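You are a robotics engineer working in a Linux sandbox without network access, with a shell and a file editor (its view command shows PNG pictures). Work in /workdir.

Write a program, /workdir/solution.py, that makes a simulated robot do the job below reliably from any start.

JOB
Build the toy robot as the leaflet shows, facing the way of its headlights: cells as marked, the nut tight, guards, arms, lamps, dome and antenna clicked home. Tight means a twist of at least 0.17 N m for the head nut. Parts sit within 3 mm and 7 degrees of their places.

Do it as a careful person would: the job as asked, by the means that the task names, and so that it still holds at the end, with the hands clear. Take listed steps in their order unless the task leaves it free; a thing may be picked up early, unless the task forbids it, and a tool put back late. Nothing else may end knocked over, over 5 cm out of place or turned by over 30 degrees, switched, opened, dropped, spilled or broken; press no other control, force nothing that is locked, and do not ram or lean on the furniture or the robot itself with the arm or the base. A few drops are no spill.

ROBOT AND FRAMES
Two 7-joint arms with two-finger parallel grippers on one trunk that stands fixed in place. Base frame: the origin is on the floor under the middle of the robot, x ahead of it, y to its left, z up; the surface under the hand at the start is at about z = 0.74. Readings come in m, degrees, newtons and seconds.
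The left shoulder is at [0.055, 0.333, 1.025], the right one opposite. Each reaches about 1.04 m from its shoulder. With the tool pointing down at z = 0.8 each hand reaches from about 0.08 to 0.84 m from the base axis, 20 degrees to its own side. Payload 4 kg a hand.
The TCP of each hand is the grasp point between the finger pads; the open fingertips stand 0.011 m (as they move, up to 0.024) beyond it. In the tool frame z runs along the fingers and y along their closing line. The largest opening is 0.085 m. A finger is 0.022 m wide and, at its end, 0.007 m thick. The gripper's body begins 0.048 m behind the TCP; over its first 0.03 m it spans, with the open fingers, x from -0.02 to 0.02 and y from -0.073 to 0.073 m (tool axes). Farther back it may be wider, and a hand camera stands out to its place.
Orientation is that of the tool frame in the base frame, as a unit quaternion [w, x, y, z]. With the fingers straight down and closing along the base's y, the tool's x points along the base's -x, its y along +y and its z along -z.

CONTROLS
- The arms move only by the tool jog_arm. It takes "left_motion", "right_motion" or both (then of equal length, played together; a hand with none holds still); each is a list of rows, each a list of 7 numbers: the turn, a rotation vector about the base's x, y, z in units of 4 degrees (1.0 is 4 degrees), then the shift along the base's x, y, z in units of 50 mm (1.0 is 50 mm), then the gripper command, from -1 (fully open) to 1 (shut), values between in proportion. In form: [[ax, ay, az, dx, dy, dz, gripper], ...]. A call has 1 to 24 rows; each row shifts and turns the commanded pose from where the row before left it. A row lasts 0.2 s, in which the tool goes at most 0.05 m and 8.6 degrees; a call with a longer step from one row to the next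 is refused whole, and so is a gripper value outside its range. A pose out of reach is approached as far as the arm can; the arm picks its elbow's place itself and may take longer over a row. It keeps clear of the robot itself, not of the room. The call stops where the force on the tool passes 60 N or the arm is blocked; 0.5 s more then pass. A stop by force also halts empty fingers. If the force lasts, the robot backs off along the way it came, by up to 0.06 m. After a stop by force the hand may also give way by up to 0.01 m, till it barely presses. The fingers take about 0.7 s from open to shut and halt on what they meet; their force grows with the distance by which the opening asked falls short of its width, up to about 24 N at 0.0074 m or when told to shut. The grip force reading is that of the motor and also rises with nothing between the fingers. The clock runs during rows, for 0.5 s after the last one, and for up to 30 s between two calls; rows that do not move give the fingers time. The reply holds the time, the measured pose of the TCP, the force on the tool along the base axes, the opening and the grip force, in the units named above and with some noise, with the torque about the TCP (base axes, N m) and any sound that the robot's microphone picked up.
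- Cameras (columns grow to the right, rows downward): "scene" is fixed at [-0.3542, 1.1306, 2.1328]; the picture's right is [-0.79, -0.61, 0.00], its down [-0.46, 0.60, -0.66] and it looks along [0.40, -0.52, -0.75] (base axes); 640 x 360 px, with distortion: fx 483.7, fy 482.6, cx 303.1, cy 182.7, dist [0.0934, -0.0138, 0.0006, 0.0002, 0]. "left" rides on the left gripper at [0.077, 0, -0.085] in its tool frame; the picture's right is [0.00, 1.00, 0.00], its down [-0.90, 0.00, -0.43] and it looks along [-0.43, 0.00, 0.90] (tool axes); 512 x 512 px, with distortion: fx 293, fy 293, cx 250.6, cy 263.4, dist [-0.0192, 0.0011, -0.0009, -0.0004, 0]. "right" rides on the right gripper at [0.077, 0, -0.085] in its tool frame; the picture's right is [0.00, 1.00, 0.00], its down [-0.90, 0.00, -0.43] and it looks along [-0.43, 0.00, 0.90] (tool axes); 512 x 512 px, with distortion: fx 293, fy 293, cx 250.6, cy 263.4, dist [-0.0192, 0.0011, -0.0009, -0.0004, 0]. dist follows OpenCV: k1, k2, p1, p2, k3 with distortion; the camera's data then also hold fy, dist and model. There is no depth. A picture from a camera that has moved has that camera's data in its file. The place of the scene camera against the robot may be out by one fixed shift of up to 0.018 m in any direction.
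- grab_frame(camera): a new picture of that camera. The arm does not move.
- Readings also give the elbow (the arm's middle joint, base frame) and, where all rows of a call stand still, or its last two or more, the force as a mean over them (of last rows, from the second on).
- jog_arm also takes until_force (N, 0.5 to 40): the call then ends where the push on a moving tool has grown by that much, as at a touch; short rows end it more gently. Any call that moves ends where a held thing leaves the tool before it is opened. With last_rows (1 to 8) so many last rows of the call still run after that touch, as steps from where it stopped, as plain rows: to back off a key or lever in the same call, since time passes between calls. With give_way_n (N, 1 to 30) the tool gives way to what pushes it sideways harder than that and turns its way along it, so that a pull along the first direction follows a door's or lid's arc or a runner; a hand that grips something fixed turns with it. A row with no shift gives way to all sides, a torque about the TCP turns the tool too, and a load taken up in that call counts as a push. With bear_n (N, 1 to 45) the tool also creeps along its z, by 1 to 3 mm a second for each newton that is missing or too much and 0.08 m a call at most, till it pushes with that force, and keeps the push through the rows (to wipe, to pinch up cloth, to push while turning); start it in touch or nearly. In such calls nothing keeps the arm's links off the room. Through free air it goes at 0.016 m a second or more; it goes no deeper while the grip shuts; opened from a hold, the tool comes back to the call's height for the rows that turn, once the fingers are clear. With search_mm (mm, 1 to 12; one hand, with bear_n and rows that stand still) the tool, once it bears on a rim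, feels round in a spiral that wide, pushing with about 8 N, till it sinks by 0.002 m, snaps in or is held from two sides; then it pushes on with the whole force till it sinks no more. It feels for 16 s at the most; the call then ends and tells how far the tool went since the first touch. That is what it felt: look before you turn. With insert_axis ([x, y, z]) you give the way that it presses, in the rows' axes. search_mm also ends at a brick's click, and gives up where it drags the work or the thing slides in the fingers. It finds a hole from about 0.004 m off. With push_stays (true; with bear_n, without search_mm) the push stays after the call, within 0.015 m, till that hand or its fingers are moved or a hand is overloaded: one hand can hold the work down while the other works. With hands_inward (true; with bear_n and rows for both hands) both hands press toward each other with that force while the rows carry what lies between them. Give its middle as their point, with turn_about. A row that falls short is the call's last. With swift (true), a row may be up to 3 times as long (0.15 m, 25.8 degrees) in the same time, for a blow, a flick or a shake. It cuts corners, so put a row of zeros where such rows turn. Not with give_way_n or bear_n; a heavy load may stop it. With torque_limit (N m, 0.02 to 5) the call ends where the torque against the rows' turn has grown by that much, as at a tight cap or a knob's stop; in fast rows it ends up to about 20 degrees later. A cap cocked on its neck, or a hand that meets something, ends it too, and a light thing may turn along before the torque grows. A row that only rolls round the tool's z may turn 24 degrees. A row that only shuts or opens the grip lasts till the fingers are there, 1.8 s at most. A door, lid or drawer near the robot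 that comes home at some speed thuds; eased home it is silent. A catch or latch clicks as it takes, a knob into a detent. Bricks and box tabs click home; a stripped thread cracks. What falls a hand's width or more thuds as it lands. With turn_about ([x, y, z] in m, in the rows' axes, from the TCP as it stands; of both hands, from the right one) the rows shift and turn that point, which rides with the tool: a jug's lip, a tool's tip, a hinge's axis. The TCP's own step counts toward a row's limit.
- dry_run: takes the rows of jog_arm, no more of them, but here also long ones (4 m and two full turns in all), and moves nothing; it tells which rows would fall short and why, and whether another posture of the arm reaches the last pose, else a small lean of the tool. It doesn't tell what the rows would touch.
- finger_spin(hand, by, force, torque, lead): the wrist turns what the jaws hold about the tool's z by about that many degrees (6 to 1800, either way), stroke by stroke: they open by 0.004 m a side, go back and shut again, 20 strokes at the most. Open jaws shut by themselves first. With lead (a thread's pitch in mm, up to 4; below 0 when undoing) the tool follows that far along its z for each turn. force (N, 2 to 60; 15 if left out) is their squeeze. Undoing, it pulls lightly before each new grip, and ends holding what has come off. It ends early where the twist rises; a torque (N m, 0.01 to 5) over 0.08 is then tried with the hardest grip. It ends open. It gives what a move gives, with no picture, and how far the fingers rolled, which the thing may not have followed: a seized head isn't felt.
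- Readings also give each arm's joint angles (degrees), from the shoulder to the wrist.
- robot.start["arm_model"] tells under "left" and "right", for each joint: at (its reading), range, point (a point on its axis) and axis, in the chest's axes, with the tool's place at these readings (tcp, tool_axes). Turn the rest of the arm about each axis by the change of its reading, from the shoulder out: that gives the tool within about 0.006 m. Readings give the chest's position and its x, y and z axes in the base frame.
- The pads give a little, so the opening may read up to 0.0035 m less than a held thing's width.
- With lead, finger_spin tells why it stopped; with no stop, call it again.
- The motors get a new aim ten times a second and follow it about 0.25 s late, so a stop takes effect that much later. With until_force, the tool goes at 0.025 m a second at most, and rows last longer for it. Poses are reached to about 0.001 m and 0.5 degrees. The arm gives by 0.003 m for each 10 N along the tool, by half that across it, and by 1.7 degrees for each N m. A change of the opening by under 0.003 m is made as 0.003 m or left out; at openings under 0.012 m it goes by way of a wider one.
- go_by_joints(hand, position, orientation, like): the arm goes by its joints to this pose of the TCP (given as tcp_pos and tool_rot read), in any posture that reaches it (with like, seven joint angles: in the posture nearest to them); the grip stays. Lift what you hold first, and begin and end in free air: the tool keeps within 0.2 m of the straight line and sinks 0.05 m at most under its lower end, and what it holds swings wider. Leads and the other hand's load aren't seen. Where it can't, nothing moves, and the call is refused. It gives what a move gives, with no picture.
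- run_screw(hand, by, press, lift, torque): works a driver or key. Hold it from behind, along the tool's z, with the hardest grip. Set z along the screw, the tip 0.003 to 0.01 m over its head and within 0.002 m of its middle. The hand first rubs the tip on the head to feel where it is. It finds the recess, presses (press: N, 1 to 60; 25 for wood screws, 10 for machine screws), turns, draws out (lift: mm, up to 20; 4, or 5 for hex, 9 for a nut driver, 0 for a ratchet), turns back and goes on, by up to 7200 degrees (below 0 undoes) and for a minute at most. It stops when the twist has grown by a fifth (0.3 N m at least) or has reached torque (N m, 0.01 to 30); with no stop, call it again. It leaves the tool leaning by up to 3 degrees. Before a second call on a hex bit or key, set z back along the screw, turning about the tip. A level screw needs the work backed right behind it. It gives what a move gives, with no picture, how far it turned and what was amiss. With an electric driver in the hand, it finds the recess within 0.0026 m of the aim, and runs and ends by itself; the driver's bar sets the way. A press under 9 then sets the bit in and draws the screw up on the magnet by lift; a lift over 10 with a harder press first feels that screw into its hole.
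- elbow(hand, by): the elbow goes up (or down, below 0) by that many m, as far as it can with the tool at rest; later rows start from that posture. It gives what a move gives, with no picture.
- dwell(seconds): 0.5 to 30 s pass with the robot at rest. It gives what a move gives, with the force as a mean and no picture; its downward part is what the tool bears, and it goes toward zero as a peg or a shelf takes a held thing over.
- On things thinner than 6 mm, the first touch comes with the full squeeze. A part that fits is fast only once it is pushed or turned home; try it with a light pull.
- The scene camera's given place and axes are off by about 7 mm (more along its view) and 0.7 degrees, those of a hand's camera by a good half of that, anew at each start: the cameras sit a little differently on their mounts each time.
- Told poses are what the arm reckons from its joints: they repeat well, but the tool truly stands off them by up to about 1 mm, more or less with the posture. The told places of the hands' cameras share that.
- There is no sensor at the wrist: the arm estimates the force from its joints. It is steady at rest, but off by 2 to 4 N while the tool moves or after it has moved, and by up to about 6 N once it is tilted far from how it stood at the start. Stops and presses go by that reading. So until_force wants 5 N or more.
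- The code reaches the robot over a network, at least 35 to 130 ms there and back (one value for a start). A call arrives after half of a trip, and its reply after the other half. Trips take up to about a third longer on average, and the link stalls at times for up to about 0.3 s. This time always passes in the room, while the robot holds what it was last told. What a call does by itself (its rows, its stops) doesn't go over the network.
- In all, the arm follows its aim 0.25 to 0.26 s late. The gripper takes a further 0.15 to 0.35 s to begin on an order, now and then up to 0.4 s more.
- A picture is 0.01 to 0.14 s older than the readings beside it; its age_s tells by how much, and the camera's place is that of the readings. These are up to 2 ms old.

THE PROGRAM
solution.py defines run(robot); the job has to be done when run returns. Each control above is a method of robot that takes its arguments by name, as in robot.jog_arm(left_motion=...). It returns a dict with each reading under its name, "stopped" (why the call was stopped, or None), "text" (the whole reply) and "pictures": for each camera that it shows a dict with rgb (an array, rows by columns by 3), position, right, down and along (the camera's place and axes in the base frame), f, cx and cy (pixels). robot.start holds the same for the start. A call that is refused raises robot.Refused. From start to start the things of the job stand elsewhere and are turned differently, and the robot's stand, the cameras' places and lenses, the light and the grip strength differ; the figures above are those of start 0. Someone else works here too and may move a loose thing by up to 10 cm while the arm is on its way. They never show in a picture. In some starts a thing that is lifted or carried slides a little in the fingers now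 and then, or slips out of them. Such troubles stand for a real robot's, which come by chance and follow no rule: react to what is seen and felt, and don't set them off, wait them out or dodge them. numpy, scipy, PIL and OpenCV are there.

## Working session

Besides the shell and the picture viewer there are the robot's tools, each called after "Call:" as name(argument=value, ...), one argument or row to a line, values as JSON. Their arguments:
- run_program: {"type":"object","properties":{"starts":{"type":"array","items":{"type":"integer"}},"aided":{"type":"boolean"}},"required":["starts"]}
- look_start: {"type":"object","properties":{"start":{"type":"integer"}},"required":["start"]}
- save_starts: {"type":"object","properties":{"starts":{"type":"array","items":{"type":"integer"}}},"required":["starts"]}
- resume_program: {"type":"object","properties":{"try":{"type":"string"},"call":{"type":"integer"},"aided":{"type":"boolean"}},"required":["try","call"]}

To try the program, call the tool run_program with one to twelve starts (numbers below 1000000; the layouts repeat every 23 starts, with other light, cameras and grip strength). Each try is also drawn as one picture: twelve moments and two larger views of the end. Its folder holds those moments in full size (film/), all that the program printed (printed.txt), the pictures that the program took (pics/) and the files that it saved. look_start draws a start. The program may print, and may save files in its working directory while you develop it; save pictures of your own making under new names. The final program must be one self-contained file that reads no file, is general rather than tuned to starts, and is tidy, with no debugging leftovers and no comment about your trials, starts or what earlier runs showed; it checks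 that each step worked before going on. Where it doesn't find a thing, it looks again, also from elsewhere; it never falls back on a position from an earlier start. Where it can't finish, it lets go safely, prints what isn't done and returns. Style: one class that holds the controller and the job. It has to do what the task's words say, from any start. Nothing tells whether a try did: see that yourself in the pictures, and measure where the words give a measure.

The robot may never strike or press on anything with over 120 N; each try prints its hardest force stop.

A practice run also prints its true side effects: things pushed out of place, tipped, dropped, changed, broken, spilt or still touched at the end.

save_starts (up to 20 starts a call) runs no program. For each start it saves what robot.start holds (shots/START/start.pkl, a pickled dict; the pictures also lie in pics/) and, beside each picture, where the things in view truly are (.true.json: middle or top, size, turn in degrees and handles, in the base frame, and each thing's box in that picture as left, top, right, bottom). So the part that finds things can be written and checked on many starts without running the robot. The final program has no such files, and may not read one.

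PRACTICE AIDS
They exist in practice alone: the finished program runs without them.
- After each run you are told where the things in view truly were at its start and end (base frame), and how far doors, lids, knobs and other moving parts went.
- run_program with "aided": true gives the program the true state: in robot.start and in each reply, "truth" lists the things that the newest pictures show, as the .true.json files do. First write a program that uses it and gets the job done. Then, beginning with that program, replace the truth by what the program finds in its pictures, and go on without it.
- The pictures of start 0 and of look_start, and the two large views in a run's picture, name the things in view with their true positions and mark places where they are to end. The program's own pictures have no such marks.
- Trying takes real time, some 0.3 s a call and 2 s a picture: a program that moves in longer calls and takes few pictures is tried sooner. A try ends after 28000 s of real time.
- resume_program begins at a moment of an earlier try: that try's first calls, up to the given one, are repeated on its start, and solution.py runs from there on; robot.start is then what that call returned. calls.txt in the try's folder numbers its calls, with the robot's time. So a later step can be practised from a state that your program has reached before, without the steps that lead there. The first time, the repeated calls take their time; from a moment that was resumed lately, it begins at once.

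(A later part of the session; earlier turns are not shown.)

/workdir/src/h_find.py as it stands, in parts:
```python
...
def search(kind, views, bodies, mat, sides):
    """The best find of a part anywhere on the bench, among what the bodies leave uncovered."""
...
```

```bash
cd /workdir; cat > dev/lg.py <<'E'
import sys,re,glob
def nums(s): return [float(x) for x in re.findall(r'-?\d+\.\d',s)]
run=sys.argv[1]; only=[a for a in sys.argv[2:] if a!='-v']; full='-v' in sys.argv
for d in sorted(glob.glob(f'/workdir/runs/{run}*/log.txt')):
    print('#####',d.split('/')[-2]); t=open(d).read(); last=None; prevbad=False
    for blk in re.split(r'(?m)^(?===)',t):
        L=blk.split('\n'); head=L[0]
        if only and not any(o in head for o in only): continue
        out=[]; bad=False
        for l in L[1:]:
            m=re.search(r'\[([^\]]*\|[^\]]*)\] m=(\S+)',l); big=False
            if m:
                v=nums(m.group(1)); big=max(map(abs,v[:3]))>1.8 or max(map(abs,v[3:]))>2.5 or float(m.group(2))<0.4
            if re.search('FAIL|!!|RECOVER|Error|thud|crack|leant|RETAKE|REFUSED|60 N|blocked|REVIEW \[.[a-z]',l): bad=True
            if not full and re.match(r'\s+v\d+ (held|toy|inspect)',l) and not big and 'False' not in l: continue
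            if l.startswith('  taken') or not l: continue
            l=re.sub(r' +',' ',l).replace("jog_arm ",'').replace("'",'').replace('SETBACK RuntimeError','').replace('until_force','uf').replace('peck [0. 0. 0.]','')
            l=re.sub(r'\[ ','[',l); l=re.sub(r'\) \[(.*), (\S+, \S+)\]$',r') \2',l)
            if big and 'CHECK' in l: bad=True
            out.append(l[:190])
        if blk.count('lowered')>2: bad=True
        if (bad or only or head.startswith('survey')) and out!=last: print(head); print('\n'.join(out))
        last=out
E
dev/py lg.py 011_start69
```

```text
##### 011_start69
survey t=66 cpu=24 base [0.46 0.12] -93 missing [] unsure ['green lamp']

== backpack  #271 t=432 cpu=43
 take backpack left cost 1.2 lean 1/0 open 47 at [0.39 -0.05 0.75] up 1->0 tip [-6. 0. 24.]
 v37 inspect False m=0.01 lead 2.29 merit 0.69
 !! (the backpack is not where it was) inspect, inspect
== backpack  #276 t=440 cpu=45
 RECOVER backpack [0.39 -0.04 0.77]
 recovered [0.45 -0.04 0.75] merit 0.98
 study backpack
 take backpack right cost 1.2 lean 1/0 open 47 at [0.45 -0.05 0.75] up 1->0 tip [-6. 0. 24.]
 v42 held [-2.9 0.1 0.1 | -0.3 -0.5 0.0] m=0.73 n=172
 v43 held [-2.3 0.2 -7.6 | -0.3 -8.0 -0.1] m=0.44 n=116
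 #322 t=519 {uf: 6} row 5 (right hand): touch F=[-2.4 1.8 0.1] z=927.5 w=36.0 | 
 lowered to 33.3  F [-2.3 1.4 0.4]
 v44 held [9.3 -0.4 -2.9 | 0.5 5.8 -0.1] m=0.55 n=113
 !! (the backpack has shifted too far in the fingers) insert, align
== backpack  #328 t=524 cpu=50
 SET DOWN backpack [0.46 -0.06 0.75]
 v46 inspect [-11.4 22.1 9.9 | 78.2 44.3 -0.8] m=0.89 lead 1.14 merit 1.01
 study backpack
 take backpack right cost 3.6 lean 36/54 open 47 at [0.45 -0.03 0.76] up 90->0 tip [-1. -0. 29.]
 !! (the backpack lies otherwise than planned) take, take
== backpack  #367 t=587 cpu=57
 study backpack
 take backpack right cost 3.4 lean 36/54 open 47 at [0.45 -0.03 0.76] up 90->0 tip [-1. -0. 29.]
 !! (the backpack lies otherwise than planned) take, take
== backpack  #384 t=617 cpu=62
 study backpack
 take backpack right cost 3.4 lean 36/54 open 47 at [0.45 -0.03 0.76] up 90->0 tip [-1. -0. 29.]
 SET DOWN backpack [0.33 -0.02 0.75]
 v56 held [-3.9 0.3 1.5 | -0.5 -4.2 0.0] m=0.92 n=98
 v57 inspect [3.4 0.0 -0.0 | -0.1 -2.2 -0.3] m=0.77 lead 1.00 merit 1.02
 study backpack
 v58 inspect [9.3 -0.3 50.1 | -0.8 -176.1 0.7] m=0.75 lead 1.10 merit 0.95
 v59 inspect [-10.4 0.7 -50.1 | 1.0 178.7 -0.8] m=0.89 lead 1.77 merit 1.01
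 take backpack left cost 1.2 lean 0/0 open 47 at [0.33 -0.02 0.75] up 0->0 tip [-6. -0. 24.]
 v62 held [3.6 -0.5 -3.1 | 0.5 7.1 -0.4] m=0.32 n=126
 !! (the toy is not where it was) track, track
== panel  #561 t=896 cpu=85
 take panel right cost 4.2 lean 18/18 open 15 at [0.27 0.3 0.75] up 1->0 tip [0. 22. 43.]
 v79 inspect [2.0 1.7 0.2 | 0.7 -1.7 -0.1] m=0.96 
 v81 held [-3.3 0.1 0.2 | -0.0 -2.0 -0.2] m=0.76 n=61
 #590 t=938 {uf: 6} row 4 (right hand): touch F=[-1.4 -1.9 1.5] z=956.1 w=4.1 | 
 lowered to 38.1  F [-1.6 -1.9 1.3]
 #600 t=947 {uf: 6} row 4 (right hand): touch F=[-0.4 -1.7 -0.8] z=955.3 w=4.1 | 
 lowered to 37.5  F [0.8 -1. -0.4]
 #610 t=955 {uf: 6} row 4 (right hand): touch F=[1.1 -1.5 -0.9] z=955.5 w=4.1 | 
 lowered to 37.4 peck [0.9 0. 15. ] F [1.2 -1.6 -0.8]
 lowered to 20.1 peck [-0.9 0. -15. ] F [-1.5 -1.8 2.2]
 v85 CHECK panel True fast=False [0.1 -0.0 -0.5 | 0.3 0.5 0.2] m=0.78 share 1.00 ev 350
== nut  #697 t=1071 cpu=95
 take nut right cost 1.5 lean 1/0 open 36 at [0.23 0.3 0.74] up 1->0 tip [0. 0. 9.]
 TRAVEL FAILED right [0.22 0.3 0.83] [-214.8 603.7 -260.8 | 0.0 -1.7 -151.0] [10.5 9.2 7.6 88.4 -1.2 82.5 -2.7] [[75.58 59.62 -0. 48.87 0.56 72.67 133.52]]
 !! (the right hand found no way) take, reach
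== nut  #700 t=1077 cpu=96
 take nut right cost 1.5 lean 1/0 open 36 at [0.23 0.3 0.74] up 1->0 tip [0. 0. 9.]
 TRAVEL FAILED right [0.22 0.3 0.83] [-214.8 603.7 -260.8 | -1.3 0.2 29.0] [10.5 9.2 7.6 88.4 -1.2 82.5 -2.7] [[75.58 59.62 -0. 48.87 0.56 72.67 -46.48]]
 !! (the right hand found no way) take, reach
== nut  #700 t=1077 cpu=96
 take nut right cost 1.6 lean 1/0 open 36 at [0.23 0.3 0.74] up 1->0 tip [0. 0. 9.]
 TRAVEL FAILED right [0.22 0.3 0.83] [-214.8 602.8 -260.7 | -1.3 0.7 74.0] [10.5 9.2 7.6 88.4 -1.2 82.5 -2.7] [[75.55 59.48 -0. 49.19 0.56 72.5 -1.46]]
 !! (the right hand found no way) take, reach
== nut  #700 t=1077 cpu=96
 take nut right cost 1.7 lean 1/0 open 36 at [0.23 0.3 0.74] up 1->0 tip [-0. 0. 11.]
 TRAVEL FAILED right [0.23 0.3 0.83] [-213.8 603.2 -259.2 | -1.1 -0.6 -46.0] [10.5 9.2 7.6 88.4 -1.2 82.5 -2.7] [[75.48 59.5 -0. 48.86 0.56 72.81 -121.38]]
 !! (the right hand found no way) take, reach
== nut  #700 t=1077 cpu=97
 take nut right cost 1.7 lean 1/0 open 36 at [0.23 0.3 0.74] up 1->0 tip [-0. 0. 11.]
 TRAVEL FAILED right [0.23 0.3 0.83] [-213.8 603.5 -259.3 | -0.9 1.6 149.0] [10.5 9.2 7.6 88.4 -1.2 82.5 -2.7] [[75.49 59.55 -0. 48.74 0.56 72.88 73.61]]
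 !! (the right hand found no way) take, reach
== nut  #700 t=1077 cpu=97
 take nut right cost 2.0 lean 1/0 open 36 at [0.23 0.3 0.74] up 1->0 tip [-0. 0. 11.]
 TRAVEL FAILED right [0.23 0.3 0.83] [-214.0 603.8 -259.3 | -1.2 -0.3 -16.0] [10.5 9.2 7.6 88.4 -1.2 82.5 -2.7] [[75.51 59.59 -0. 48.66 0.56 72.92 -91.41]]
 !! (the right hand found no way) take, reach
== nut  #700 t=1077 cpu=97
 take nut right cost 2.0 lean 1/0 open 36 at [0.23 0.3 0.74] up 1->0 tip [-0. 0. 11.]
 TRAVEL FAILED right [0.23 0.3 0.83] [-213.9 602.9 -259.2 | -1.1 1.2 119.0] [10.5 9.2 7.6 88.4 -1.2 82.5 -2.7] [[75.48 59.44 -0. 48.98 0.56 72.75 43.61]]
 !! (the right hand found no way) take, reach
== nut  #700 t=1077 cpu=98
 take nut right cost 2.1 lean 1/0 open 36 at [0.23 0.3 0.74] up 1->0 tip [-0. 0. 11.]
 TRAVEL FAILED right [0.23 0.3 0.83] [-214.3 603.9 -259.3 | -0.6 2.0 179.0] [10.5 9.2 7.6 88.4 -1.2 82.5 -2.7] [[75.53 59.6 -0. 48.64 0.56 72.93 103.57]]
 !! (the right hand found no way) take, reach
== nut  #700 t=1077 cpu=98
 take nut right cost 2.3 lean 1/0 open 36 at [0.23 0.3 0.74] up 1->0 tip [-0. 0. 11.]
 TRAVEL FAILED right [0.23 0.3 0.83] [-214.2 602.7 -259.2 | -0.8 -0.9 -76.0] [10.5 9.2 7.6 88.4 -1.2 82.5 -2.7] [[75.5 59.4 -0. 49.07 0.56 72.7 -151.41]]
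 !! (the right hand found no way) take, reach
== nut  #700 t=1077 cpu=98
 take nut right cost 3.0 lean 1/0 open 36 at [0.23 0.3 0.74] up 1->0 tip [0. 0. 9.]
 TRAVEL FAILED right [0.22 0.3 0.83] [-215.0 603.4 -260.8 | -1.3 0.4 44.0] [10.5 9.2 7.6 88.4 -1.2 82.5 -2.7] [[75.58 59.57 -0. 48.99 0.56 72.61 -31.49]]
 !! (the right hand found no way) take, reach
== nut  #700 t=1077 cpu=99
 take nut right cost 3.0 lean 1/0 open 36 at [0.23 0.3 0.74] up 1->0 tip [0. 0. 9.]
 TRAVEL FAILED right [0.22 0.3 0.83] [-215.0 603.4 -260.8 | -0.2 -1.6 -136.0] [10.5 9.2 7.6 88.4 -1.2 82.5 -2.7] [[75.58 59.57 -0. 48.99 0.56 72.61 148.51]]
 !! (the right hand found no way) take, reach
== nut  #700 t=1077 cpu=99
 take nut right cost 3.2 lean 1/0 open 36 at [0.23 0.3 0.74] up 1->0 tip [-0. 0. 11.]
 TRAVEL FAILED right [0.23 0.3 0.83] [-214.2 602.7 -259.2 | -1.2 1.1 104.0] [10.5 9.2 7.6 88.4 -1.2 82.5 -2.7] [[75.5 59.4 -0. 49.07 0.56 72.7 28.59]]
 !! (the right hand found no way) take, reach/workdir/dev/lg.py:14: SyntaxWarning: invalid escape sequence '\['
  if re.search('FAIL|!!|RECOVER|Error|thud|crack|leant|RETAKE|REFUSED|60 N|blocked|REVIEW \[.[a-z]',l): bad=True
```

```bash
cd /workdir; dev/py lg.py 011_start81
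```

```text
##### 011_start81
survey t=67 cpu=21 base [0.42 0.02] -180 missing [] unsure ['green lamp']

== left cell  #139 t=221 cpu=28
 take cell right cost 3.2 lean 15/45 open 61 at [0.28 0.42 0.76] up 90->90 tip [8. -3. 0.]
 #152 t=243 {} row 6 (right hand): the held thing left the tool; the commanded pose is now the measured one F=[-0.2 -0.3 -0.1] z=854.4 w=38.4 | 
 !! (the cell slipped out of the fingers) call, call
== left cell  #153 t=244 cpu=29
 RECOVER cell [0.28 0.42 0.84]
 recovered [0.27 0.43 0.76] merit 0.95
 take cell left cost 3.0 lean 23/53 open 61 at [0.27 0.43 0.76] up 90->90 tip [-6. -1. 0.]
 v25 held [-1.3 0.2 0.2 | 0.3 -2.6 0.1] m=0.76 n=149
 v26 toy [0.3 0.3 -0.3 | 0.5 -0.0 -0.1] m=0.28 
 lowered to 5.6  F [-1.4 -2.5 -1.2]
 v27 CHECK left cell True fast=False [0.6 0.3 0.3 | -0.0 -0.0 -0.2] m=0.83 share 0.87 ev 2163
== waist ring  #229 t=372 cpu=38
 take waist ring left cost 2.3 lean 45/45 open 56 at [0.3 0.1 0.75] up 1->0 tip [6. 0. 11.]
 #242 t=395 {} row 7 (left hand): the held thing left the tool; the commanded pose is now the measured one F=[1. 3.3 -1.6] z=799.8 w=34.6 | 
 !! (the waist ring slipped out of the fingers) call, call
== waist ring  #243 t=396 cpu=39
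 RECOVER waist ring [0.3 0.1 0.77]
 recovered [0.3 0.1 0.75] merit 1.07
 take waist ring right cost 3.2 lean 36/36 open 56 at [0.3 0.1 0.75] up 0->0 tip [4. 0. 10.]
 v36 toy [-0.1 -1.9 -0.3 | -0.1 0.0 0.1] m=0.79 
 lowered to 0.1  F [0.9 -2.1 2.5]
 v38 CHECK waist ring True fast=False [0.1 -0.0 -0.2 | 0.1 -0.5 0.0] m=0.87 share 0.99 ev 4674
== torso  #290 t=476 cpu=43
 take torso left cost 1.7 lean 9/9 open 57 at [0.45 0.21 0.75] up 0->0 tip [-0. 24. 53.]
 #306 t=508 {} row 6 (left hand): the held thing left the tool; the commanded pose is now the measured one F=[0.1 1. -2. ] z=896.4 w=35.2 | 
 !! (the torso slipped out of the fingers) call, call
== torso  #307 t=509 cpu=46
 RECOVER torso [0.45 0.21 0.82]
 recovered [0.45 0.15 0.75] merit 0.94
 take torso right cost 1.7 lean 9/9 open 57 at [0.45 0.15 0.75] up 0->0 tip [0. 24. 53.]
 #348 t=572 {uf: 12} row 4 (right hand): touch F=[-0.9 0.1 0.5] z=1029.0 w=46.1 | 
 lowered to 116.2  F [-0.8 0.2 0.4]
 #358 t=581 {uf: 6} row 5 (right hand): touch F=[-1.9 1. 0.3] z=1027.4 w=46.1 | 
 lowered to 114.7  F [-2. 1.1 0. ]
 lowered to -0.1 peck [0.9 0. 15. ] F [-1.5 -1.5 1. ]
 v47 CHECK torso True fast=False [0.2 -0.5 -0.0 | -0.6 0.1 1.0] m=0.81 share 1.00 ev 8473
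== backpack  #374 t=601 cpu=50
 take backpack right cost 3.4 lean 9/9 open 47 at [0.26 -0.38 0.75] up 1->1 tip [-1. 0. 42.]
 v48 inspect [-0.3 -0.0 1.9 | 0.2 -0.1 0.0] m=0.87 lead 1.61 merit 1.03
 lowered to 1.7  F [4.3 1. 6.4]
 v51 CHECK backpack True fast=False [-1.2 -0.4 2.2 | 0.1 -1.1 -0.0] m=0.81 share 1.00 ev 4422
== panel  #404 t=648 cpu=53
 take panel right cost 4.1 lean 18/18 open 15 at [0.27 0.18 0.75] up 1->0 tip [-0. -22. 44.]
 v53 held [-2.2 0.1 -0.5 | -0.1 -1.6 0.0] m=0.57 n=41
 v54 held [24.0 -0.2 -2.1 | 0.1 14.3 0.1] m=0.53 n=63
 lowered to 26.9  F [-1.6 -0.7 1.6]
 v55 held [-23.5 -0.1 -0.6 | 0.1 -16.7 0.2] m=0.62 n=30
 #438 t=693 {uf: 6} row 5 (right hand): touch F=[-0.4 -0.6 0.1] z=943.5 w=3.8 | 
 lowered to 25.3  F [-0.3 -0.6 0.1]
 v56 held [0.0 -0.0 0.0 | -0.0 0.0 0.0] m=0.14 n=25
 !! (the panel is not seen in the fingers) regard_held, regard_held
== panel  #446 t=700 cpu=58
 SET DOWN panel [0.27 0.18 0.75]
 v57 held [-2.8 1.1 -0.3 | -0.9 -2.1 0.2] m=0.56 n=36
 #455 t=713 {uf: 8} row 5 (right hand): touch F=[0.1 0.9 -0.8] z=817.1 w=3.8 | 
 take panel left cost 3.9 lean 18/18 open 15 at [0.27 0.18 0.75] up 1->0 tip [-0. 22. 43.]
 v59 inspect [-0.6 -3.1 -0.3 | -3.0 0.4 0.4] m=0.90 
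 v61 held [0.7 -0.7 0.1 | 0.6 0.4 -0.3] m=0.36 n=37
 lowered to 23.8  F [1.6 2.9 5.8]
 v62 held [2.4 1.5 0.2 | -1.2 1.6 0.3] m=0.45 n=34
 #499 t=770 {uf: 6} row 4 (left hand): touch F=[0.4 2.7 0.7] z=940.9 w=3.8 | 
 lowered to 23.1  F [0.6 2.7 0.3]
 v63 held [2.8 0.2 0.1 | -0.2 1.9 0.1] m=0.35 n=40
 lowered to 22.1 peck [0.9 0. 15. ] F [0.5 1.4 3.6]
 v64 CHECK panel True fast=False [0.1 0.2 1.2 | -2.6 -0.8 -0.1] m=0.64 share 0.86 ev 243
== neck ring  #513 t=783 cpu=62
 take neck ring right cost 1.3 lean 1/0 open 44 at [0.32 0.2 0.75] up 1->0 tip [0. 0. 3.]
 lowered to 1.0  F [-0.4 0.8 3. ]
 v68 CHECK neck ring True fast=False [0.6 -0.6 0.6 | -0.2 -3.0 -0.0] m=0.62 share 0.99 ev 1306
== head  #548 t=835 cpu=64
 take head left cost 0.2 lean 0/0 open 57 at [0.47 0.41 0.75] up 0->0 tip [0. 0. 5.]
 !! (the head lies otherwise than planned) take, take
== head  #555 t=848 cpu=67
 study head
 take head left cost 0.2 lean 0/0 open 57 at [0.47 0.41 0.75] up 0->0 tip [0. 0. 5.]
 v72 held [-0.6 -0.2 6.9 | 0.4 -0.4 0.4] m=0.61 n=540
 #586 t=893 {uf: 12} row 7 (left hand): touch F=[-0.3 1.5 0.5] z=973.0 w=46.1 | 
 lowered to 20.8  F [-0.1 1.8 1.2]
 #596 t=902 {uf: 6} row 5 (left hand): touch F=[-1.4 -1.6 -0.8] z=972.9 w=46.1 | 
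 lowered to 19.8  F [-1.4 -1.7 -1.1]
 #605 t=911 {uf: 6} row 4 (left hand): touch F=[2.9 1.6 0.9] z=973.5 w=46.1 | 
 lowered to 21.3 peck [0.9 0. 15. ] F [2.2 0.3 -0.7]
 #615 t=920 {uf: 6} row 5 (left hand): touch F=[-2.8 1.4 -0.9] z=972.9 w=46.1 | 
 lowered to 20.6 peck [-0.9 0. -15. ] F [-3.3 1.3 -0.8]
 #625 t=930 {uf: 6} row 5 (left hand): touch F=[1.2 4.8 -0.9] z=973.1 w=46.1 | 
 lowered to 20.6 peck [0. 0.9 -15. ] F [1.4 4.9 -1.2]
 #635 t=939 {uf: 6} row 5 (left hand): touch F=[1.4 -2.4 0.2] z=971.2 w=46.1 | 
 lowered to 18.5 peck [0. -0.9 15. ] F [0.4 -3. 0.6]
 #645 t=949 {uf: 6} row 5 (left hand): touch F=[0.9 4. -0.2] z=971.2 w=46.1 | 
 lowered to 18.4 peck [0.9 0.9 0. ] F [1.8 4.5 -0.6]
 lowered to 7.2 peck [-0.9 -0.9 0. ] F [-4.1 -1.3 5.7]
 #665 t=967 {uf: 6} row 5 (left hand): touch F=[1.4 -1.5 -1.3] z=960.4 w=46.1 | 
 lowered to 8.4 peck [0.9 -0.9 0. ] F [2.3 -1.8 -3.2]
 #675 t=977 {uf: 6} row 5 (left hand): touch F=[-0.9 4.4 -0.5] z=959.9 w=46.1 | 
 lowered to 7.3 peck [-0.9 0.9 0. ] F [-2.9 4.5 -0.4]
 !! (the head did not go in) [place, insert]
== head  #678 t=982 cpu=79
 SET DOWN head [0.46 0.25 0.75]
 study head
 take head right cost 0.2 lean 0/0 open 57 at [0.46 0.25 0.75] up 0->0 tip [0. 0. 5.]
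 v87 held [-1.1 -0.3 1.9 | 0.8 -0.4 0.4] m=0.53 n=533
 #725 t=1051 {uf: 12} row 8 (right hand): touch F=[-0.4 -0.3 -0.1] z=959.9 w=46.1 | 
 lowered to 11.8  F [0. -0.1 -0.1]
 #735 t=1060 {uf: 6} row 4 (right hand): touch F=[0.6 -1.4 -1.2] z=960.0 w=46.1 | 
 lowered to 12.9  F [0.5 -1.4 -1.2]
 #745 t=1069 {uf: 6} row 5 (right hand): touch F=[1. -0.8 0.4] z=959.9 w=46.1 | 
 lowered to 12.0 peck [0.9 0. 15. ] F [2. -1.5 0. ]
 #755 t=1078 {uf: 6} row 4 (right hand): touch F=[-0.6 1.7 -2. ] z=960.2 w=46.1 | 
 lowered to 13.6 peck [-0.9 0. -15. ] F [-0.4 1.7 -2.2]
 #765 t=1088 {uf: 6} row 5 (right hand): touch F=[0.2 1.6 -0.4] z=960.0 w=46.1 | 
 lowered to 13.0 peck [0. 0.9 -15. ] F [1.4 2.9 -1.1]
 #775 t=1097 {uf: 6} row 5 (right hand): touch F=[0.4 -3. 0.8] z=960.1 w=46.1 | 
 lowered to 13.3 peck [0. -0.9 15. ] F [0.4 -2.4 1.2]
 #785 t=1106 {uf: 6} row 5 (right hand): touch F=[0.1 -0.4 -0.2] z=959.8 w=46.1 | 
 lowered to 12.1 peck [0.9 0.9 0. ] F [0.1 -0.4 -0.6]
 #795 t=1116 {uf: 6} row 5 (right hand): touch F=[-1.3 -2.8 0.3] z=960.0 w=46.1 | 
 lowered to 13.3 peck [-0.9 -0.9 0. ] F [-1.6 -2.3 0.2]
 #805 t=1125 {uf: 6} row 5 (right hand): touch F=[1.1 0.2 -1.9] z=959.9 w=46.1 | 
 lowered to 12.9 peck [0.9 -0.9 0. ] F [1.6 0.8 -1.9]
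 #813 t=1132 {uf: 6} row 5 (right hand): touch F=[-1.8 0.8 -0.5] z=959.8 w=46.1 | 
 lowered to 13.4 peck [-0.9 0.9 0. ] F [-2.8 2.2 -1.2]
 !! (the head did not go in) [place, insert]
== head  #816 t=1137 cpu=90
 SET DOWN head [0.46 0.25 0.75]
 study head
 take head right cost 0.2 lean 1/0 open 57 at [0.46 0.25 0.75] up 1->0 tip [0. 0. 5.]
 v102 held [-0.5 0.2 0.0 | -0.6 0.3 -0.2] m=0.37 n=536
 v102 toy [-0.8 -0.9 2.2 | -0.1 -0.2 -0.1] m=0.63 
 v103 held [0.0 -0.1 0.0 | 0.3 0.1 0.2] m=0.37 n=538
 #865 t=1212 {uf: 12} row 8 (right hand): touch F=[-0.1 0.3 -0.1] z=959.9 w=46.1 | 
 lowered to 13.2  F [-0.2 0.2 -0.6]
 v104 held [0.1 0.1 -0.0 | -0.1 0.1 -0.3] m=0.33 n=535
 #875 t=1222 {uf: 6} row 4 (right hand): touch F=[-1.5 -2.2 -0.8] z=959.9 w=46.1 | 
 lowered to 14.1  F [-1.6 -2.2 -0.7]
 v105 held [-0.0 0.0 0.0 | 0.0 -0.0 -0.0] m=0.34 n=536
 #885 t=1231 {uf: 6} row 5 (right hand): touch F=[1. 0.3 -0.1] z=959.9 w=46.1 | 
 lowered to 14.3 peck [0.9 0. 15. ] F [0.9 0.4 -0.5]
 v106 held [0.0 -0.0 -0.0 | 0.0 0.0 0.0] m=0.34 n=534
 #895 t=1240 {uf: 6} row 4 (right hand): touch F=[-0.9 0.9 -0.9] z=960.0 w=46.1 | 
 lowered to 14.9 peck [-0.9 0. -15. ] F [-3.3 0.5 0.2]
 v107 held [-0.0 -0.0 0.0 | 0.0 -0.0 -0.0] m=0.34 n=538
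 #905 t=1250 {uf: 6} row 5 (right hand): touch F=[-2.6 1.6 -1.2] z=960.0 w=46.1 | 
 lowered to 13.7 peck [0. 0.9 -15. ] F [-1.3 3.9 -2. ]
 v108 held [0.0 -0.0 -0.0 | 0.0 0.0 -0.0] m=0.33 n=536
 #915 t=1259 {uf: 6} row 4 (right hand): touch F=[-2.8 -2.2 -0.4] z=960.1 w=46.1 | 
 lowered to 13.9 peck [0. -0.9 15. ] F [-2.7 -2.9 -0.6]
 v109 held [-0.0 0.0 0.0 | -0.0 -0.0 -0.0] m=0.34 n=536
 #925 t=1268 {uf: 6} row 5 (right hand): touch F=[1.3 3.7 -0.6] z=959.9 w=46.1 | 
 lowered to 13.8 peck [0.9 0.9 0. ] F [1.1 3.6 -0.6]
 v110 held [0.0 -0.0 -0.0 | 0.1 0.0 0.0] m=0.33 n=536
 #935 t=1278 {uf: 6} row 4 (right hand): touch F=[-2.3 -1.4 0.4] z=960.0 w=46.1 | 
 lowered to 14.7 peck [-0.9 -0.9 0. ] F [-2.4 -3. 1. ]
 v111 held [-0.0 0.0 0.0 | -0.0 -0.0 -0.1] m=0.34 n=535
 #945 t=1287 {uf: 6} row 4 (right hand): touch F=[0.4 1.3 0. ] z=959.8 w=46.1 | 
 lowered to 13.3 peck [0.9 -0.9 0. ] F [0.5 1.4 -0.3]
 v112 held [0.0 -0.1 -0.0 | 0.1 0.0 0.1] m=0.34 n=537
 #954 t=1296 {uf: 6} row 5 (right hand): touch F=[-2. 2.7 -2.2] z=959.8 w=46.1 | 
 lowered to 13.8 peck [-0.9 0.9 0. ] F [-2.1 3.7 -2.2]
 !! (the head did not go in) [place, insert]
== right arm  #1094 t=1695 cpu=115
 take arm right cost 3.6 lean 4/0 open 29 at [0.4 -0.37 0.75] up 4->0 tip [63. 0. 5.]
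 v131 inspect [0.6 -1.5 2.5 | 0.2 0.5 -0.3] m=0.65 lead 1.73 merit 0.92
 #1126 t=1745 {uf: 6} row 3 (right hand): touch F=[-0.4 0. -0.3] z=928.7 w=17.9 | 
 v134 held [-1.5 -0.1 3.2 | -0.9 -2.4 -0.3] m=0.62 n=178
 lowered to -1.4  F [-4.5 0.9 0.2]
 v135 CHECK right arm True fast=False [-0.2 -0.2 0.8 | 2.0 1.8 0.6] m=0.66 share 0.99 ev 3910
 PRESS
 #1147 t=1778 {bear_n: 24} F=[-4.9 3.6 24.5] z=928.8 w=0.0 | heard: snap
 pressed True left cost 2.5 lean 0
 v137 CHECK right arm True fast=True [-0.8 -1.0 2.0 | 0.1 0.9 1.1] m=0.78 share 0.99 ev 2987
== green lamp  #1216 t=1874 cpu=125
 study green lamp
 v146 inspect [-13.4 -7.8 2.9 | -72.4 144.7 15.6] m=0.99 lead 1.01 merit 0.78
 v147 inspect [5.8 2.9 -8.7 | 26.0 -61.4 0.9] m=1.00 lead 1.09 merit 0.84
 take green lamp right cost 2.8 lean 5/18 open 25 at [0.51 0.14 0.75] up 23->0 tip [4. 0. 4.]
 v148 inspect [-6.8 -2.6 7.6 | -19.5 57.2 2.0] m=1.00 lead 1.02 merit 0.78
 !! (the green lamp lies otherwise than planned) take, take
== green lamp  #1231 t=1896 cpu=126
 study green lamp
 v149 inspect [1.0 -0.6 0.8 | -2.8 5.6 0.5] m=1.00 lead 1.16 merit 0.73
 take green lamp right cost 3.8 lean 9/81 open 25 at [0.5 0.14 0.76] up 90->0 tip [3. 0. 14.]
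 v151 inspect [13.9 6.7 -1.1 | 18.4 8.6 177.0] m=0.71 lead 1.14 merit 0.73
 !! (the green lamp lies otherwise than planned) take, take
== green lamp  #1245 t=1913 cpu=128
 study green lamp
 v152 inspect [1.8 -1.7 -1.4 | -1.4 -0.1 -6.0] m=0.69 lead 1.09 merit 0.59
 v153 inspect [-1.7 1.6 0.5 | 0.0 3.4 5.2] m=0.90 lead 1.11 merit 0.74
 take green lamp right cost 2.7 lean 7/81 open 25 at [0.52 0.14 0.75] up 74->0 tip [3. 0. 14.]
 v155 held [-3.3 -0.2 0.9 | 0.5 3.6 0.4] m=0.47 n=143
 v156 held [-0.8 -0.1 1.0 | 0.2 -0.1 -0.0] m=0.35 n=134
 #1283 t=1970 {uf: 6} row 3 (right hand): touch F=[-1.2 -0.9 1.1] z=965.4 w=14.7 | 
 lowered to 11.1  F [-0.9 -0.5 1.5]
 v157 held [-0.7 0.1 0.8 | -0.2 -0.1 0.0] m=0.35 n=136
 !! (the green lamp has shifted too far in the fingers) insert, align
== green lamp  #1291 t=1977 cpu=133
 SET DOWN green lamp [0.42 0.22 0.76]
 v158 held [1.7 0.1 -3.3 | -0.2 7.5 -0.3] m=0.52 n=151
 v159 inspect [-1.2 -14.4 -0.1 | 0.0 0.0 178.7] m=1.00 lead 1.30 merit 1.04
 take green lamp right cost 3.8 lean 0/90 open 25 at [0.42 0.2 0.76] up 90->0 tip [3. 0. 12.]
 v160 inspect [0.7 9.0 -7.1 | 68.4 -68.3 -67.7] m=0.55 lead 1.10 merit 0.74
 !! (the green lamp lies otherwise than planned) take, take
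== red lamp  #1359 t=2086 cpu=140
 take red lamp left cost 8.0 lean 36/54 open 25 at [0.32 -0.26 0.76] up 90->0 tip [1. 0. 5.]
 SET DOWN red lamp [0.42 0.21 0.76]
 take red lamp right cost 2.1 lean 1/1 open 25 at [0.42 0.21 0.75] up 1->1 tip [-4. 0. 3.]
 v171 toy [0.3 -1.9 -0.2 | -0.3 -0.3 -0.6] m=0.63 parent [-0.0 -0.3 0.2 | -0.3 -0.1 0.3] m=0.70
 lowered to 2.0  F [-3.5 -1.5 5.8]
 #1424 t=2195 {bear_n: 24} F=[-7.1 -5.4 24.2] z=969.4 w=14.7 | heard: snap
 v173 CHECK red lamp True fast=True [-0.4 -0.0 3.0 | 0.7 -2.1 -0.0] m=0.80 share 1.00 ev 660
 v174 CHECK red lamp True fast=True [-0.3 0.9 0.9 | -1.4 -2.7 0.0] m=0.79 share 1.00 ev 966
== dome  #1433 t=2206 cpu=147
 take dome left cost 0.9 lean 1/0 open 53 at [0.24 -0.21 0.75] up 1->0 tip [0. 0. 9.]
 v176 held [0.9 0.0 -1.9 | -0.2 0.9 0.1] m=0.68 n=136
 v176 toy [2.0 0.1 -0.2 | -0.1 -0.1 0.3] m=0.63 parent [-0.4 0.1 0.1 | 0.1 0.4 -1.0] m=0.56
 lowered to 6.5  F [-0.7 0.8 0.7]
 #1472 t=2263 {uf: 6} row 5 (left hand): touch F=[-0.1 0.4 -0.3] z=994.1 w=41.6 | 
 lowered to 7.1  F [0.1 0.2 -0.3]
 #1482 t=2272 {uf: 6} row 5 (left hand): touch F=[-1. 1.1 -0.3] z=994.6 w=41.6 | 
 lowered to 7.6 peck [0.9 0. 15. ] F [-1. 1. -0.5]
 lowered to 2.2 peck [-0.9 0. -15. ] F [-0.5 2. 2. ]
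 #1493 t=2284 {bear_n: 24} F=[-5. 4.9 24.6] z=987.5 w=41.6 | heard: snap
 v181 CHECK dome True fast=True [-0.7 -0.0 1.3 | -0.4 0.7 0.0] m=0.92 share 1.00 ev 5356
== antenna  #1497 t=2289 cpu=149
 take antenna left cost 2.5 lean 27/28 open 24 at [0.31 -0.37 0.75] up 0->1 tip [-0. 0. 21.]
 !! (the antenna slipped out of the fingers) <genexpr>, call
== antenna  #1514 t=2317 cpu=150
 RECOVER antenna [0.31 -0.34 0.82]
 recovered [0.36 -0.3 0.75] merit 0.79
 !! (no hand can fit the antenna as it lies) [fetch]
== antenna  #1527 t=2344 cpu=152
 !! (no hand can fit the antenna as it lies) [fetch]/workdir/dev/lg.py:14: SyntaxWarning: invalid escape sequence '\['
  if re.search('FAIL|!!|RECOVER|Error|thud|crack|leant|RETAKE|REFUSED|60 N|blocked|REVIEW \[.[a-z]',l): bad=True
```

```bash
cd /workdir; sed -i "s/re.search('FAIL/re.search(r'FAIL/" dev/lg.py; dev/py lg.py 011_start80
```

```text
##### 011_start80
survey t=63 cpu=23 base [0.53 0.13] 4 missing [] unsure ['arm', 'nut', 'red lamp']

== left guard  #38 t=63 cpu=23
 take guard right cost 2.0 lean 9/9 open 34 at [0.35 0. 0.75] up 1->0 tip [19. 0. 5.]
 #49 t=93 {} row 7 (right hand): the held thing left the tool; the commanded pose is now the measured one F=[-1.3 -1.3 -1.9] z=802.5 w=0.0 | 
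 !! (the guard slipped out of the fingers) <genexpr>, call
== left guard  #49 t=93 cpu=25
 RECOVER guard [0.35 0. 0.77]
 recovered [0.35 0. 0.75] merit 1.06
 take guard left cost 2.0 lean 9/9 open 34 at [0.35 0. 0.75] up 0->0 tip [19. 0. 5.]
 lowered to 1.3  F [-3.6 -3.9 6.2]
 #91 t=153 {bear_n: 24} F=[-8.2 -2.7 24. ] z=816.6 w=22.8 | heard: snap
 v15 CHECK left guard True fast=True [-0.0 0.1 -0.2 | 0.3 0.3 -0.1] m=0.85 share 1.00 ev 6209
== right guard  #95 t=158 cpu=28
 take guard left cost 2.3 lean 18/9 open 34 at [0.29 -0.17 0.75] up 13->0 tip [19. 0. 6.]
 TRAVEL FAILED left [0.26 -0.19 0.83] [-285.0 -385.7 -22.8 | 13.7 -7.7 -109.5] [17.8 43.2 6.8 80.9 -7.7 64.4 -13.3] [[78.11 50.07 0. 73.56 19.19 63.87 16.78]]
 !! (the left hand found no way) take, reach
== cover  #197 t=300 cpu=35
 take cover left cost 1.9 lean 46/45 open 77 at [0.29 0.42 0.75] up 13->0 tip [0. -4. 14.]
 v28 inspect False m=0.34 lead 4.14 merit 1.02
 !! (the cover is not where it was) inspect, inspect
== cover  #204 t=315 cpu=38
 RECOVER cover [0.28 0.42 0.76]
 recovered [0.29 0.42 0.75] merit 1.11
 take cover left cost 3.3 lean 38/36 open 77 at [0.29 0.42 0.75] up 13->0 tip [-0. 13. 11.]
 lowered to -0.2  F [0.1 -1.4 1.3]
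 v34 CHECK cover True fast=False [0.2 0.0 -0.1 | 0.2 0.0 -0.1] m=0.75 share 0.96 ev 8882
== head  #422 t=652 cpu=57
 take head left cost 0.3 lean 13/0 open 57 at [0.52 0.58 0.74] up 13->0 tip [0. 0. 6.]
 v55 inspect [-0.5 -0.6 1.9 | -0.1 -0.0 -0.2] m=0.77 lead 1.24 merit 0.79
 !! (the head lies otherwise than planned) take, take
== head  #429 t=666 cpu=60
 study head
 take head left cost 0.3 lean 12/0 open 57 at [0.52 0.58 0.75] up 12->0 tip [0. 0. 5.]
 v57 inspect False m=0.36 lead 2.17 merit 0.68
 !! (the head is not where it was) inspect, inspect
== head  #438 t=681 cpu=62
 RECOVER head [0.52 0.58 0.77]
 recovered [0.52 0.58 0.75] merit 0.84
 take head left cost 0.3 lean 13/0 open 57 at [0.52 0.58 0.75] up 13->0 tip [0. 0. 5.]
 v61 held [-0.2 0.1 4.0 | -0.1 -0.8 -0.5] m=0.45 n=534
 lowered to 0.3  F [-1.1 -2. 5. ]
 v63 CHECK head True fast=False [0.3 0.5 0.3 | 0.1 0.1 -0.1] m=0.72 share 0.99 ev 8137
== nut  #487 t=760 cpu=68
 study nut
 v64 inspect [-20.5 -0.7 0.2 | -1.7 176.7 -0.3] m=0.91 lead 1.01 merit 0.79
 take nut left cost 3.7 lean 27/63 open 36 at [0.58 0.31 0.75] up 90->0 tip [-5. 0. 13.]
 SET DOWN nut [0.37 0.01 0.75]
 take nut left cost 1.3 lean 1/0 open 36 at [0.37 0.01 0.75] up 1->0 tip [0. 0. 8.]
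 !! (the nut lies otherwise than planned) take, take
== nut  #529 t=824 cpu=72
 study nut
 v70 inspect False m=0.28 lead 1.09 merit 0.62
 !! (the nut is not where it was) inspect, inspect
== nut  #534 t=831 cpu=72
 RECOVER nut [0.37 0.01 0.76]
 recovered [0.36 0. 0.76] merit 0.78
 study nut
 v73 inspect [1.0 15.8 -0.0 | -0.3 -0.9 -98.1] m=0.68 lead 1.10 merit 0.83
 v74 inspect False m=0.39 lead 1.05 merit 0.80
 !! (the nut is not where it was) inspect, inspect
== nut  #552 t=859 cpu=75
 RECOVER nut [0.37 0.01 0.76]
 recovered [0.38 0.01 0.76] merit 0.76
 study nut
 v77 inspect [-9.7 -2.3 -12.4 | 92.1 69.6 -111.0] m=0.90 lead 1.01 merit 0.85
 v78 inspect [2.3 -1.2 0.1 | 0.6 -0.2 0.0] m=0.89 lead 1.01 merit 0.81
 take nut left cost 1.3 lean 1/0 open 36 at [0.37 0.01 0.75] up 1->0 tip [0. 0. 8.]
 lowered to 5.6  F [-1.4 -2.5 5.4]
 #596 t=922 {bear_n: 5, torque_limit: 0.15} F=[0.1 -3.5 6. ] z=995.8 w=24.8 | 
 #597 t=981 finger_spin {hand: left, by: 720, lead: 1.0, torque: 0.25, force: 20} F=[-0.5 -1. -0.5] z=994.6 w=37.3 | fingers rolled: 720.0 strokes: 5
 #598 t=1040 finger_spin {hand: left, by: 720, lead: 1.0, torque: 0.25, force: 20} F=[-1.7 -3.5 -0.7] z=993.7 w=37.3 | fingers rolled: 720.0 strokes: 5
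 #599 t=1107 finger_spin {hand: left, by: 720, lead: 1.0, torque: 0.25, force: 20} the twist at the wrist rose to the torque asked for F=[-2.2 -1.8 0.1] z=993.2 w=37.3 | fingers rolled: 682.
 v82 CHECK nut True fast=True [-0.1 -0.8 0.9 | -1.4 -0.2 0.0] m=0.72 share 1.00 ev 1194
== left arm  #603 t=1111 cpu=79
 study arm
 v83 inspect [-7.4 9.2 12.3 | 60.8 63.6 -2.6] m=0.53 lead 1.35 merit 0.83
 take arm left cost 3.1 lean 7/90 open 28 at [0.52 -0.01 0.76] up 87->0 tip [33. -3. 11.]
 v84 inspect [8.5 -7.1 -11.4 | -60.2 -63.5 2.6] m=0.68 lead 1.40 merit 0.84
 !! (the arm lies otherwise than planned) take, take
== left arm  #612 t=1127 cpu=84
 take arm left cost 3.2 lean 18/18 open 28 at [0.42 -0.16 0.75] up 0->0 tip [40. 0. 7.]
 lowered to 1.6  F [-5.1 1.3 3.1]
 v89 CHECK left arm True fast=False [-0.2 -0.2 0.1 | -1.6 -0.3 -0.5] m=0.73 share 0.97 ev 3306
 PRESS
 #661 t=1191 {bear_n: 24} F=[-5.5 -1.2 23.8] z=929.0 w=0.0 | heard: snap
 pressed True left cost 2.5 lean 0
 v91 CHECK left arm True fast=True [0.1 0.2 -2.1 | -0.2 -0.3 0.4] m=0.79 share 0.93 ev 1424
== right arm  #664 t=1194 cpu=88
 take arm right cost 6.2 lean 24/23 open 22 at [0.53 -0.02 0.75] up 2->0 tip [41. 1. 9.]
 v93 held [2.8 -1.0 -3.2 | -1.0 2.7 -2.2] m=0.48 n=201
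 v95 held [1.9 0.3 -3.3 | -0.8 2.0 -0.1] m=0.42 n=202
 lowered to 14.6  F [-1. 1.2 5.6]
 v97 held [0.7 0.5 -4.1 | -0.5 4.8 0.7] m=0.46 n=199
 lowered to 14.9  F [-1. 0.2 2.2]
 v99 held [0.3 0.5 -4.4 | -1.1 5.1 0.5] m=0.49 n=194
 !! (the arm has shifted too far in the fingers) lower, align
== right claw  #824 t=1415 cpu=100
 take claw right cost 2.7 lean 16/0 open 29 at [0.28 0.1 0.74] up 16->0 tip [-3. -0. 6.]
 #837 t=1439 {} row 10 (right hand): the held thing left the tool; the commanded pose is now the measured one F=[-1.1 1. 0.2] z=927.7 w=0.0 | heard: thud
 !! (the claw slipped out of the fingers) <genexpr>, call
== right claw  #837 t=1439 cpu=102
 RECOVER claw [0.51 -0.03 0.9 ]
 recovered [0.47 0. 0.75] merit 0.84
 take claw left cost 2.3 lean 9/9 open 29 at [0.47 0. 0.75] up 0->0 tip [-4. -0. 4.]
 v116 inspect False m=0.39 lead 9.00 merit 0.71
 !! (the claw is not where it was) inspect, inspect
== right claw  #854 t=1471 cpu=104
 RECOVER claw [0.48 -0. 0.75]
 recovered [0.47 0. 0.75] merit 0.74
 take claw right cost 2.8 lean 1/0 open 29 at [0.47 0. 0.75] up 1->0 tip [-3. 0. 6.]
 v121 held [-0.0 -0.0 -0.1 | 0.2 -0.2 0.6] m=0.37 n=162
 lowered to 0.6  F [5.3 -0.6 4. ]
 v122 CHECK right claw True fast=False [0.0 0.1 0.4 | 1.5 1.1 1.0] m=0.63 share 0.98 ev 1231
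== green lamp  #903 t=1541 cpu=107
 take green lamp right cost 9.8 lean 36/54 open 25 at [0.55 -0.15 0.76] up 90->0 tip [1. 0. 5.]
 SET DOWN green lamp [0.37 0.02 0.76]
 v125 inspect False m=0.22 lead 1.20 merit 0.42
 !! (the green lamp is not where it was) inspect, inspect
== green lamp  #931 t=1592 cpu=110
 RECOVER green lamp [0.37 0.02 0.76]
 recovered [0.37 0.01 0.75] merit 0.88
 study green lamp
 v128 inspect [-0.5 7.7 7.2 | 88.9 8.2 -2.9] m=1.00 lead 1.00 merit 0.81
 v129 inspect [0.7 -7.5 -7.3 | -90.2 -0.8 -1.8] m=0.41 lead 1.13 merit 0.72
 take green lamp left cost 2.1 lean 1/0 open 25 at [0.37 0.01 0.75] up 1->0 tip [4. 0. 3.]
 v130 inspect [-1.5 6.8 7.3 | 79.1 48.3 -46.3] m=0.56 lead 1.01 merit 0.68
 !! (the green lamp lies otherwise than planned) take, take
== green lamp  #959 t=1644 cpu=114
 study green lamp
 v131 inspect [2.1 -15.9 0.0 | -177.9 -8.4 -1.5] m=0.89 lead 1.19 merit 0.69
 v132 inspect [-1.1 16.6 0.0 | 177.6 6.1 1.5] m=1.00 lead 1.12 merit 0.68
 take green lamp left cost 2.9 lean 2/90 open 25 at [0.37 0.01 0.76] up 88->0 tip [5. 0. 12.]
 v134 held [-0.5 -0.1 -1.2 | 0.2 2.7 0.0] m=0.42 n=149
 v135 held [-0.9 0.3 0.6 | -0.5 1.8 0.7] m=0.38 n=129
 #997 t=1702 {uf: 6} row 3 (left hand): touch F=[-1.5 2.3 0. ] z=965.2 w=14.9 | 
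 lowered to 12.2  F [-1.5 2.2 0.3]
 v136 held [0.4 0.1 3.0 | -0.1 -17.2 0.4] m=0.41 n=120
 #1007 t=1713 {uf: 6} row 3 (left hand): touch F=[-3.2 1.4 -2.1] z=970.5 w=14.9 | 
 lowered to 11.3  F [-3.2 0.6 -0.7]
 v137 held [-0.9 -0.1 1.0 | 0.2 -1.5 0.2] m=0.36 n=135
 !! (the green lamp has shifted too far in the fingers) insert, align
== green lamp  #1015 t=1721 cpu=121
 SET DOWN green lamp [0.36 0.04 0.75]
 v138 held [0.5 0.1 1.4 | -0.2 -28.6 -0.1] m=0.54 n=83
 v139 inspect [5.8 12.7 7.2 | 23.8 -93.6 64.4] m=0.98 lead 1.95 merit 0.80
 take green lamp left cost 3.3 lean 0/90 open 25 at [0.37 0.05 0.76] up 90->0 tip [-3. 0. 14.]
 v140 inspect [-4.8 -6.5 -7.1 | -88.7 -61.8 104.3] m=0.85 lead 1.18 merit 0.80
 !! (the green lamp lies otherwise than planned) take, take
== green lamp  #1036 t=1752 cpu=123
 study green lamp
 v141 inspect [3.5 7.1 7.1 | 91.9 -16.9 -42.8] m=1.00 lead 1.09 merit 0.52
 v142 inspect [1.8 -1.6 0.0 | -0.2 0.1 4.4] m=0.96 lead 1.09 merit 0.55
 take green lamp left cost 3.3 lean 0/90 open 25 at [0.37 0.05 0.76] up 90->0 tip [-3. 0. 14.]
 v143 inspect [-0.9 0.5 -0.1 | -0.4 0.3 -2.6] m=0.99 lead 1.10 merit 0.74
 v144 held [1.3 0.1 -2.8 | -0.3 -1.3 0.3] m=0.63 n=90
 #1071 t=1798 {uf: 6} row 4 (left hand): touch F=[-4.6 1.6 -1.5] z=964.7 w=14.9 | 
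 lowered to 10.8  F [-4.6 1.6 -1.2]
 !! (the green lamp has shifted too far in the fingers) insert, align
== green lamp  #1079 t=1805 cpu=127
 SET DOWN green lamp [0.37 0.02 0.75]
 v148 inspect False m=0.32 lead 2.16 merit 0.51
 !! (the green lamp is not where it was) inspect, inspect
== green lamp  #1095 t=1831 cpu=127
 RECOVER green lamp [0.37 0.02 0.76]
 recovered [0.37 0.02 0.75] merit 0.80
 take green lamp left cost 2.1 lean 0/0 open 25 at [0.37 0.02 0.75] up 0->0 tip [4. 0. 3.]
 lowered to 2.2  F [-1.3 -3.1 8.2]
 #1132 t=1886 {bear_n: 24} F=[-5.6 -2.2 24.2] z=970.8 w=14.9 | heard: snap
 v154 CHECK green lamp True fast=True [0.0 -0.1 0.5 | 1.3 0.0 0.0] m=0.78 share 1.00 ev 281
== red lamp  #1136 t=1891 cpu=130
 study red lamp
 take red lamp right cost 4.3 lean 17/72 open 25 at [0.36 0.38 0.76] up 89->0 tip [3. 0. 11.]
 !! (the red lamp lies otherwise than planned) take, take
== red lamp  #1148 t=1911 cpu=132
 study red lamp
 take red lamp right cost 4.3 lean 17/72 open 25 at [0.36 0.38 0.76] up 89->0 tip [3. 0. 11.]
 v159 held [1.0 0.2 -2.1 | -0.4 2.1 -0.0] m=0.66 n=126
 v160 held [-2.2 -0.0 3.4 | 0.1 -9.3 0.6] m=0.57 n=78
 #1180 t=1957 {uf: 6} row 4 (right hand): touch F=[0.6 1.7 5.3] z=974.6 w=14.9 | 
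 lowered to 9.7  F [-1.2 2.1 5. ]
 v161 held [-2.9 0.2 3.1 | -0.4 2.1 -0.6] m=0.52 n=107
 !! (the red lamp has shifted too far in the fingers) insert, align
== red lamp  #1188 t=1964 cpu=135
 SET DOWN red lamp [0.37 0.04 0.75]
 take red lamp left cost 2.1 lean 0/1 open 25 at [0.37 0.04 0.75] up 0->1 tip [-4. 0. 3.]
 v164 inspect [2.8 -1.5 0.1 | -0.0 0.2 -0.0] m=0.55 lead 1.58 merit 0.90
 v165 held [2.3 -0.1 -0.0 | 0.1 3.0 0.0] m=0.47 n=92
 #1230 t=2021 {uf: 6} row 5 (left hand): touch F=[-0.6 -5. -0.4] z=976.8 w=14.9 | 
 lowered to 6.7  F [-0.6 -5.2 -1. ]
 v167 held [0.3 0.1 -0.5 | -0.2 0.8 -0.0] m=0.39 n=85
 !! (the red lamp has shifted too far in the fingers) insert, align
== red lamp  #1238 t=2027 cpu=138
 SET DOWN red lamp [0.36 0.04 0.75]
 take red lamp left cost 2.1 lean 1/1 open 25 at [0.36 0.04 0.75] up 1->1 tip [4. 0. 3.]
 v172 held [1.3 -0.0 -0.8 | 0.1 3.2 -0.1] m=0.68 n=58
 !! (the red lamp has shifted too far in the fingers) insert, align
== antenna  #1366 t=2214 cpu=145
 take antenna right cost 2.2 lean 27/28 open 24 at [0.36 -0.25 0.75] up 0->1 tip [2. 0. 20.]
 #1383 t=2243 {} row 16 (right hand): the held thing left the tool; the commanded pose is now the measured one F=[1.5 -0.2 -0.4] z=878.6 w=0.0 | heard: thud
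 !! (the antenna slipped out of the fingers) <genexpr>, call
== antenna  #1383 t=2243 cpu=147
 RECOVER antenna [0.44 -0.16 0.84]
 recovered [0.42 -0.18 0.75] merit 0.86
 take antenna right cost 2.7 lean 1/91 open 24 at [0.42 -0.18 0.75] up 91->1 tip [3. 0. 26.]
 #1415 t=2293 {uf: 6} row 4 (right hand): touch F=[0.1 -1.2 2.9] z=928.7 w=13.5 | 
 lowered to 13.0  F [0. -1.2 3. ]
 #1425 t=2301 {uf: 6} row 4 (right hand): touch F=[0.8 -0.4 3.9] z=928.7 w=13.5 | 
 lowered to 13.2  F [0.9 -0.3 3.7]
 lowered to 2.3 peck [0.9 0. 15. ] F [3.2 -0.8 10.3]
 #1437 t=2313 {bear_n: 24} F=[-0.8 -1.8 23.9] z=916.2 w=13.5 | heard: snap
 v191 CHECK antenna True fast=True [0.2 0.1 -0.1 | 0.2 -0.5 0.0] m=0.71 share 0.96 ev 1203
```

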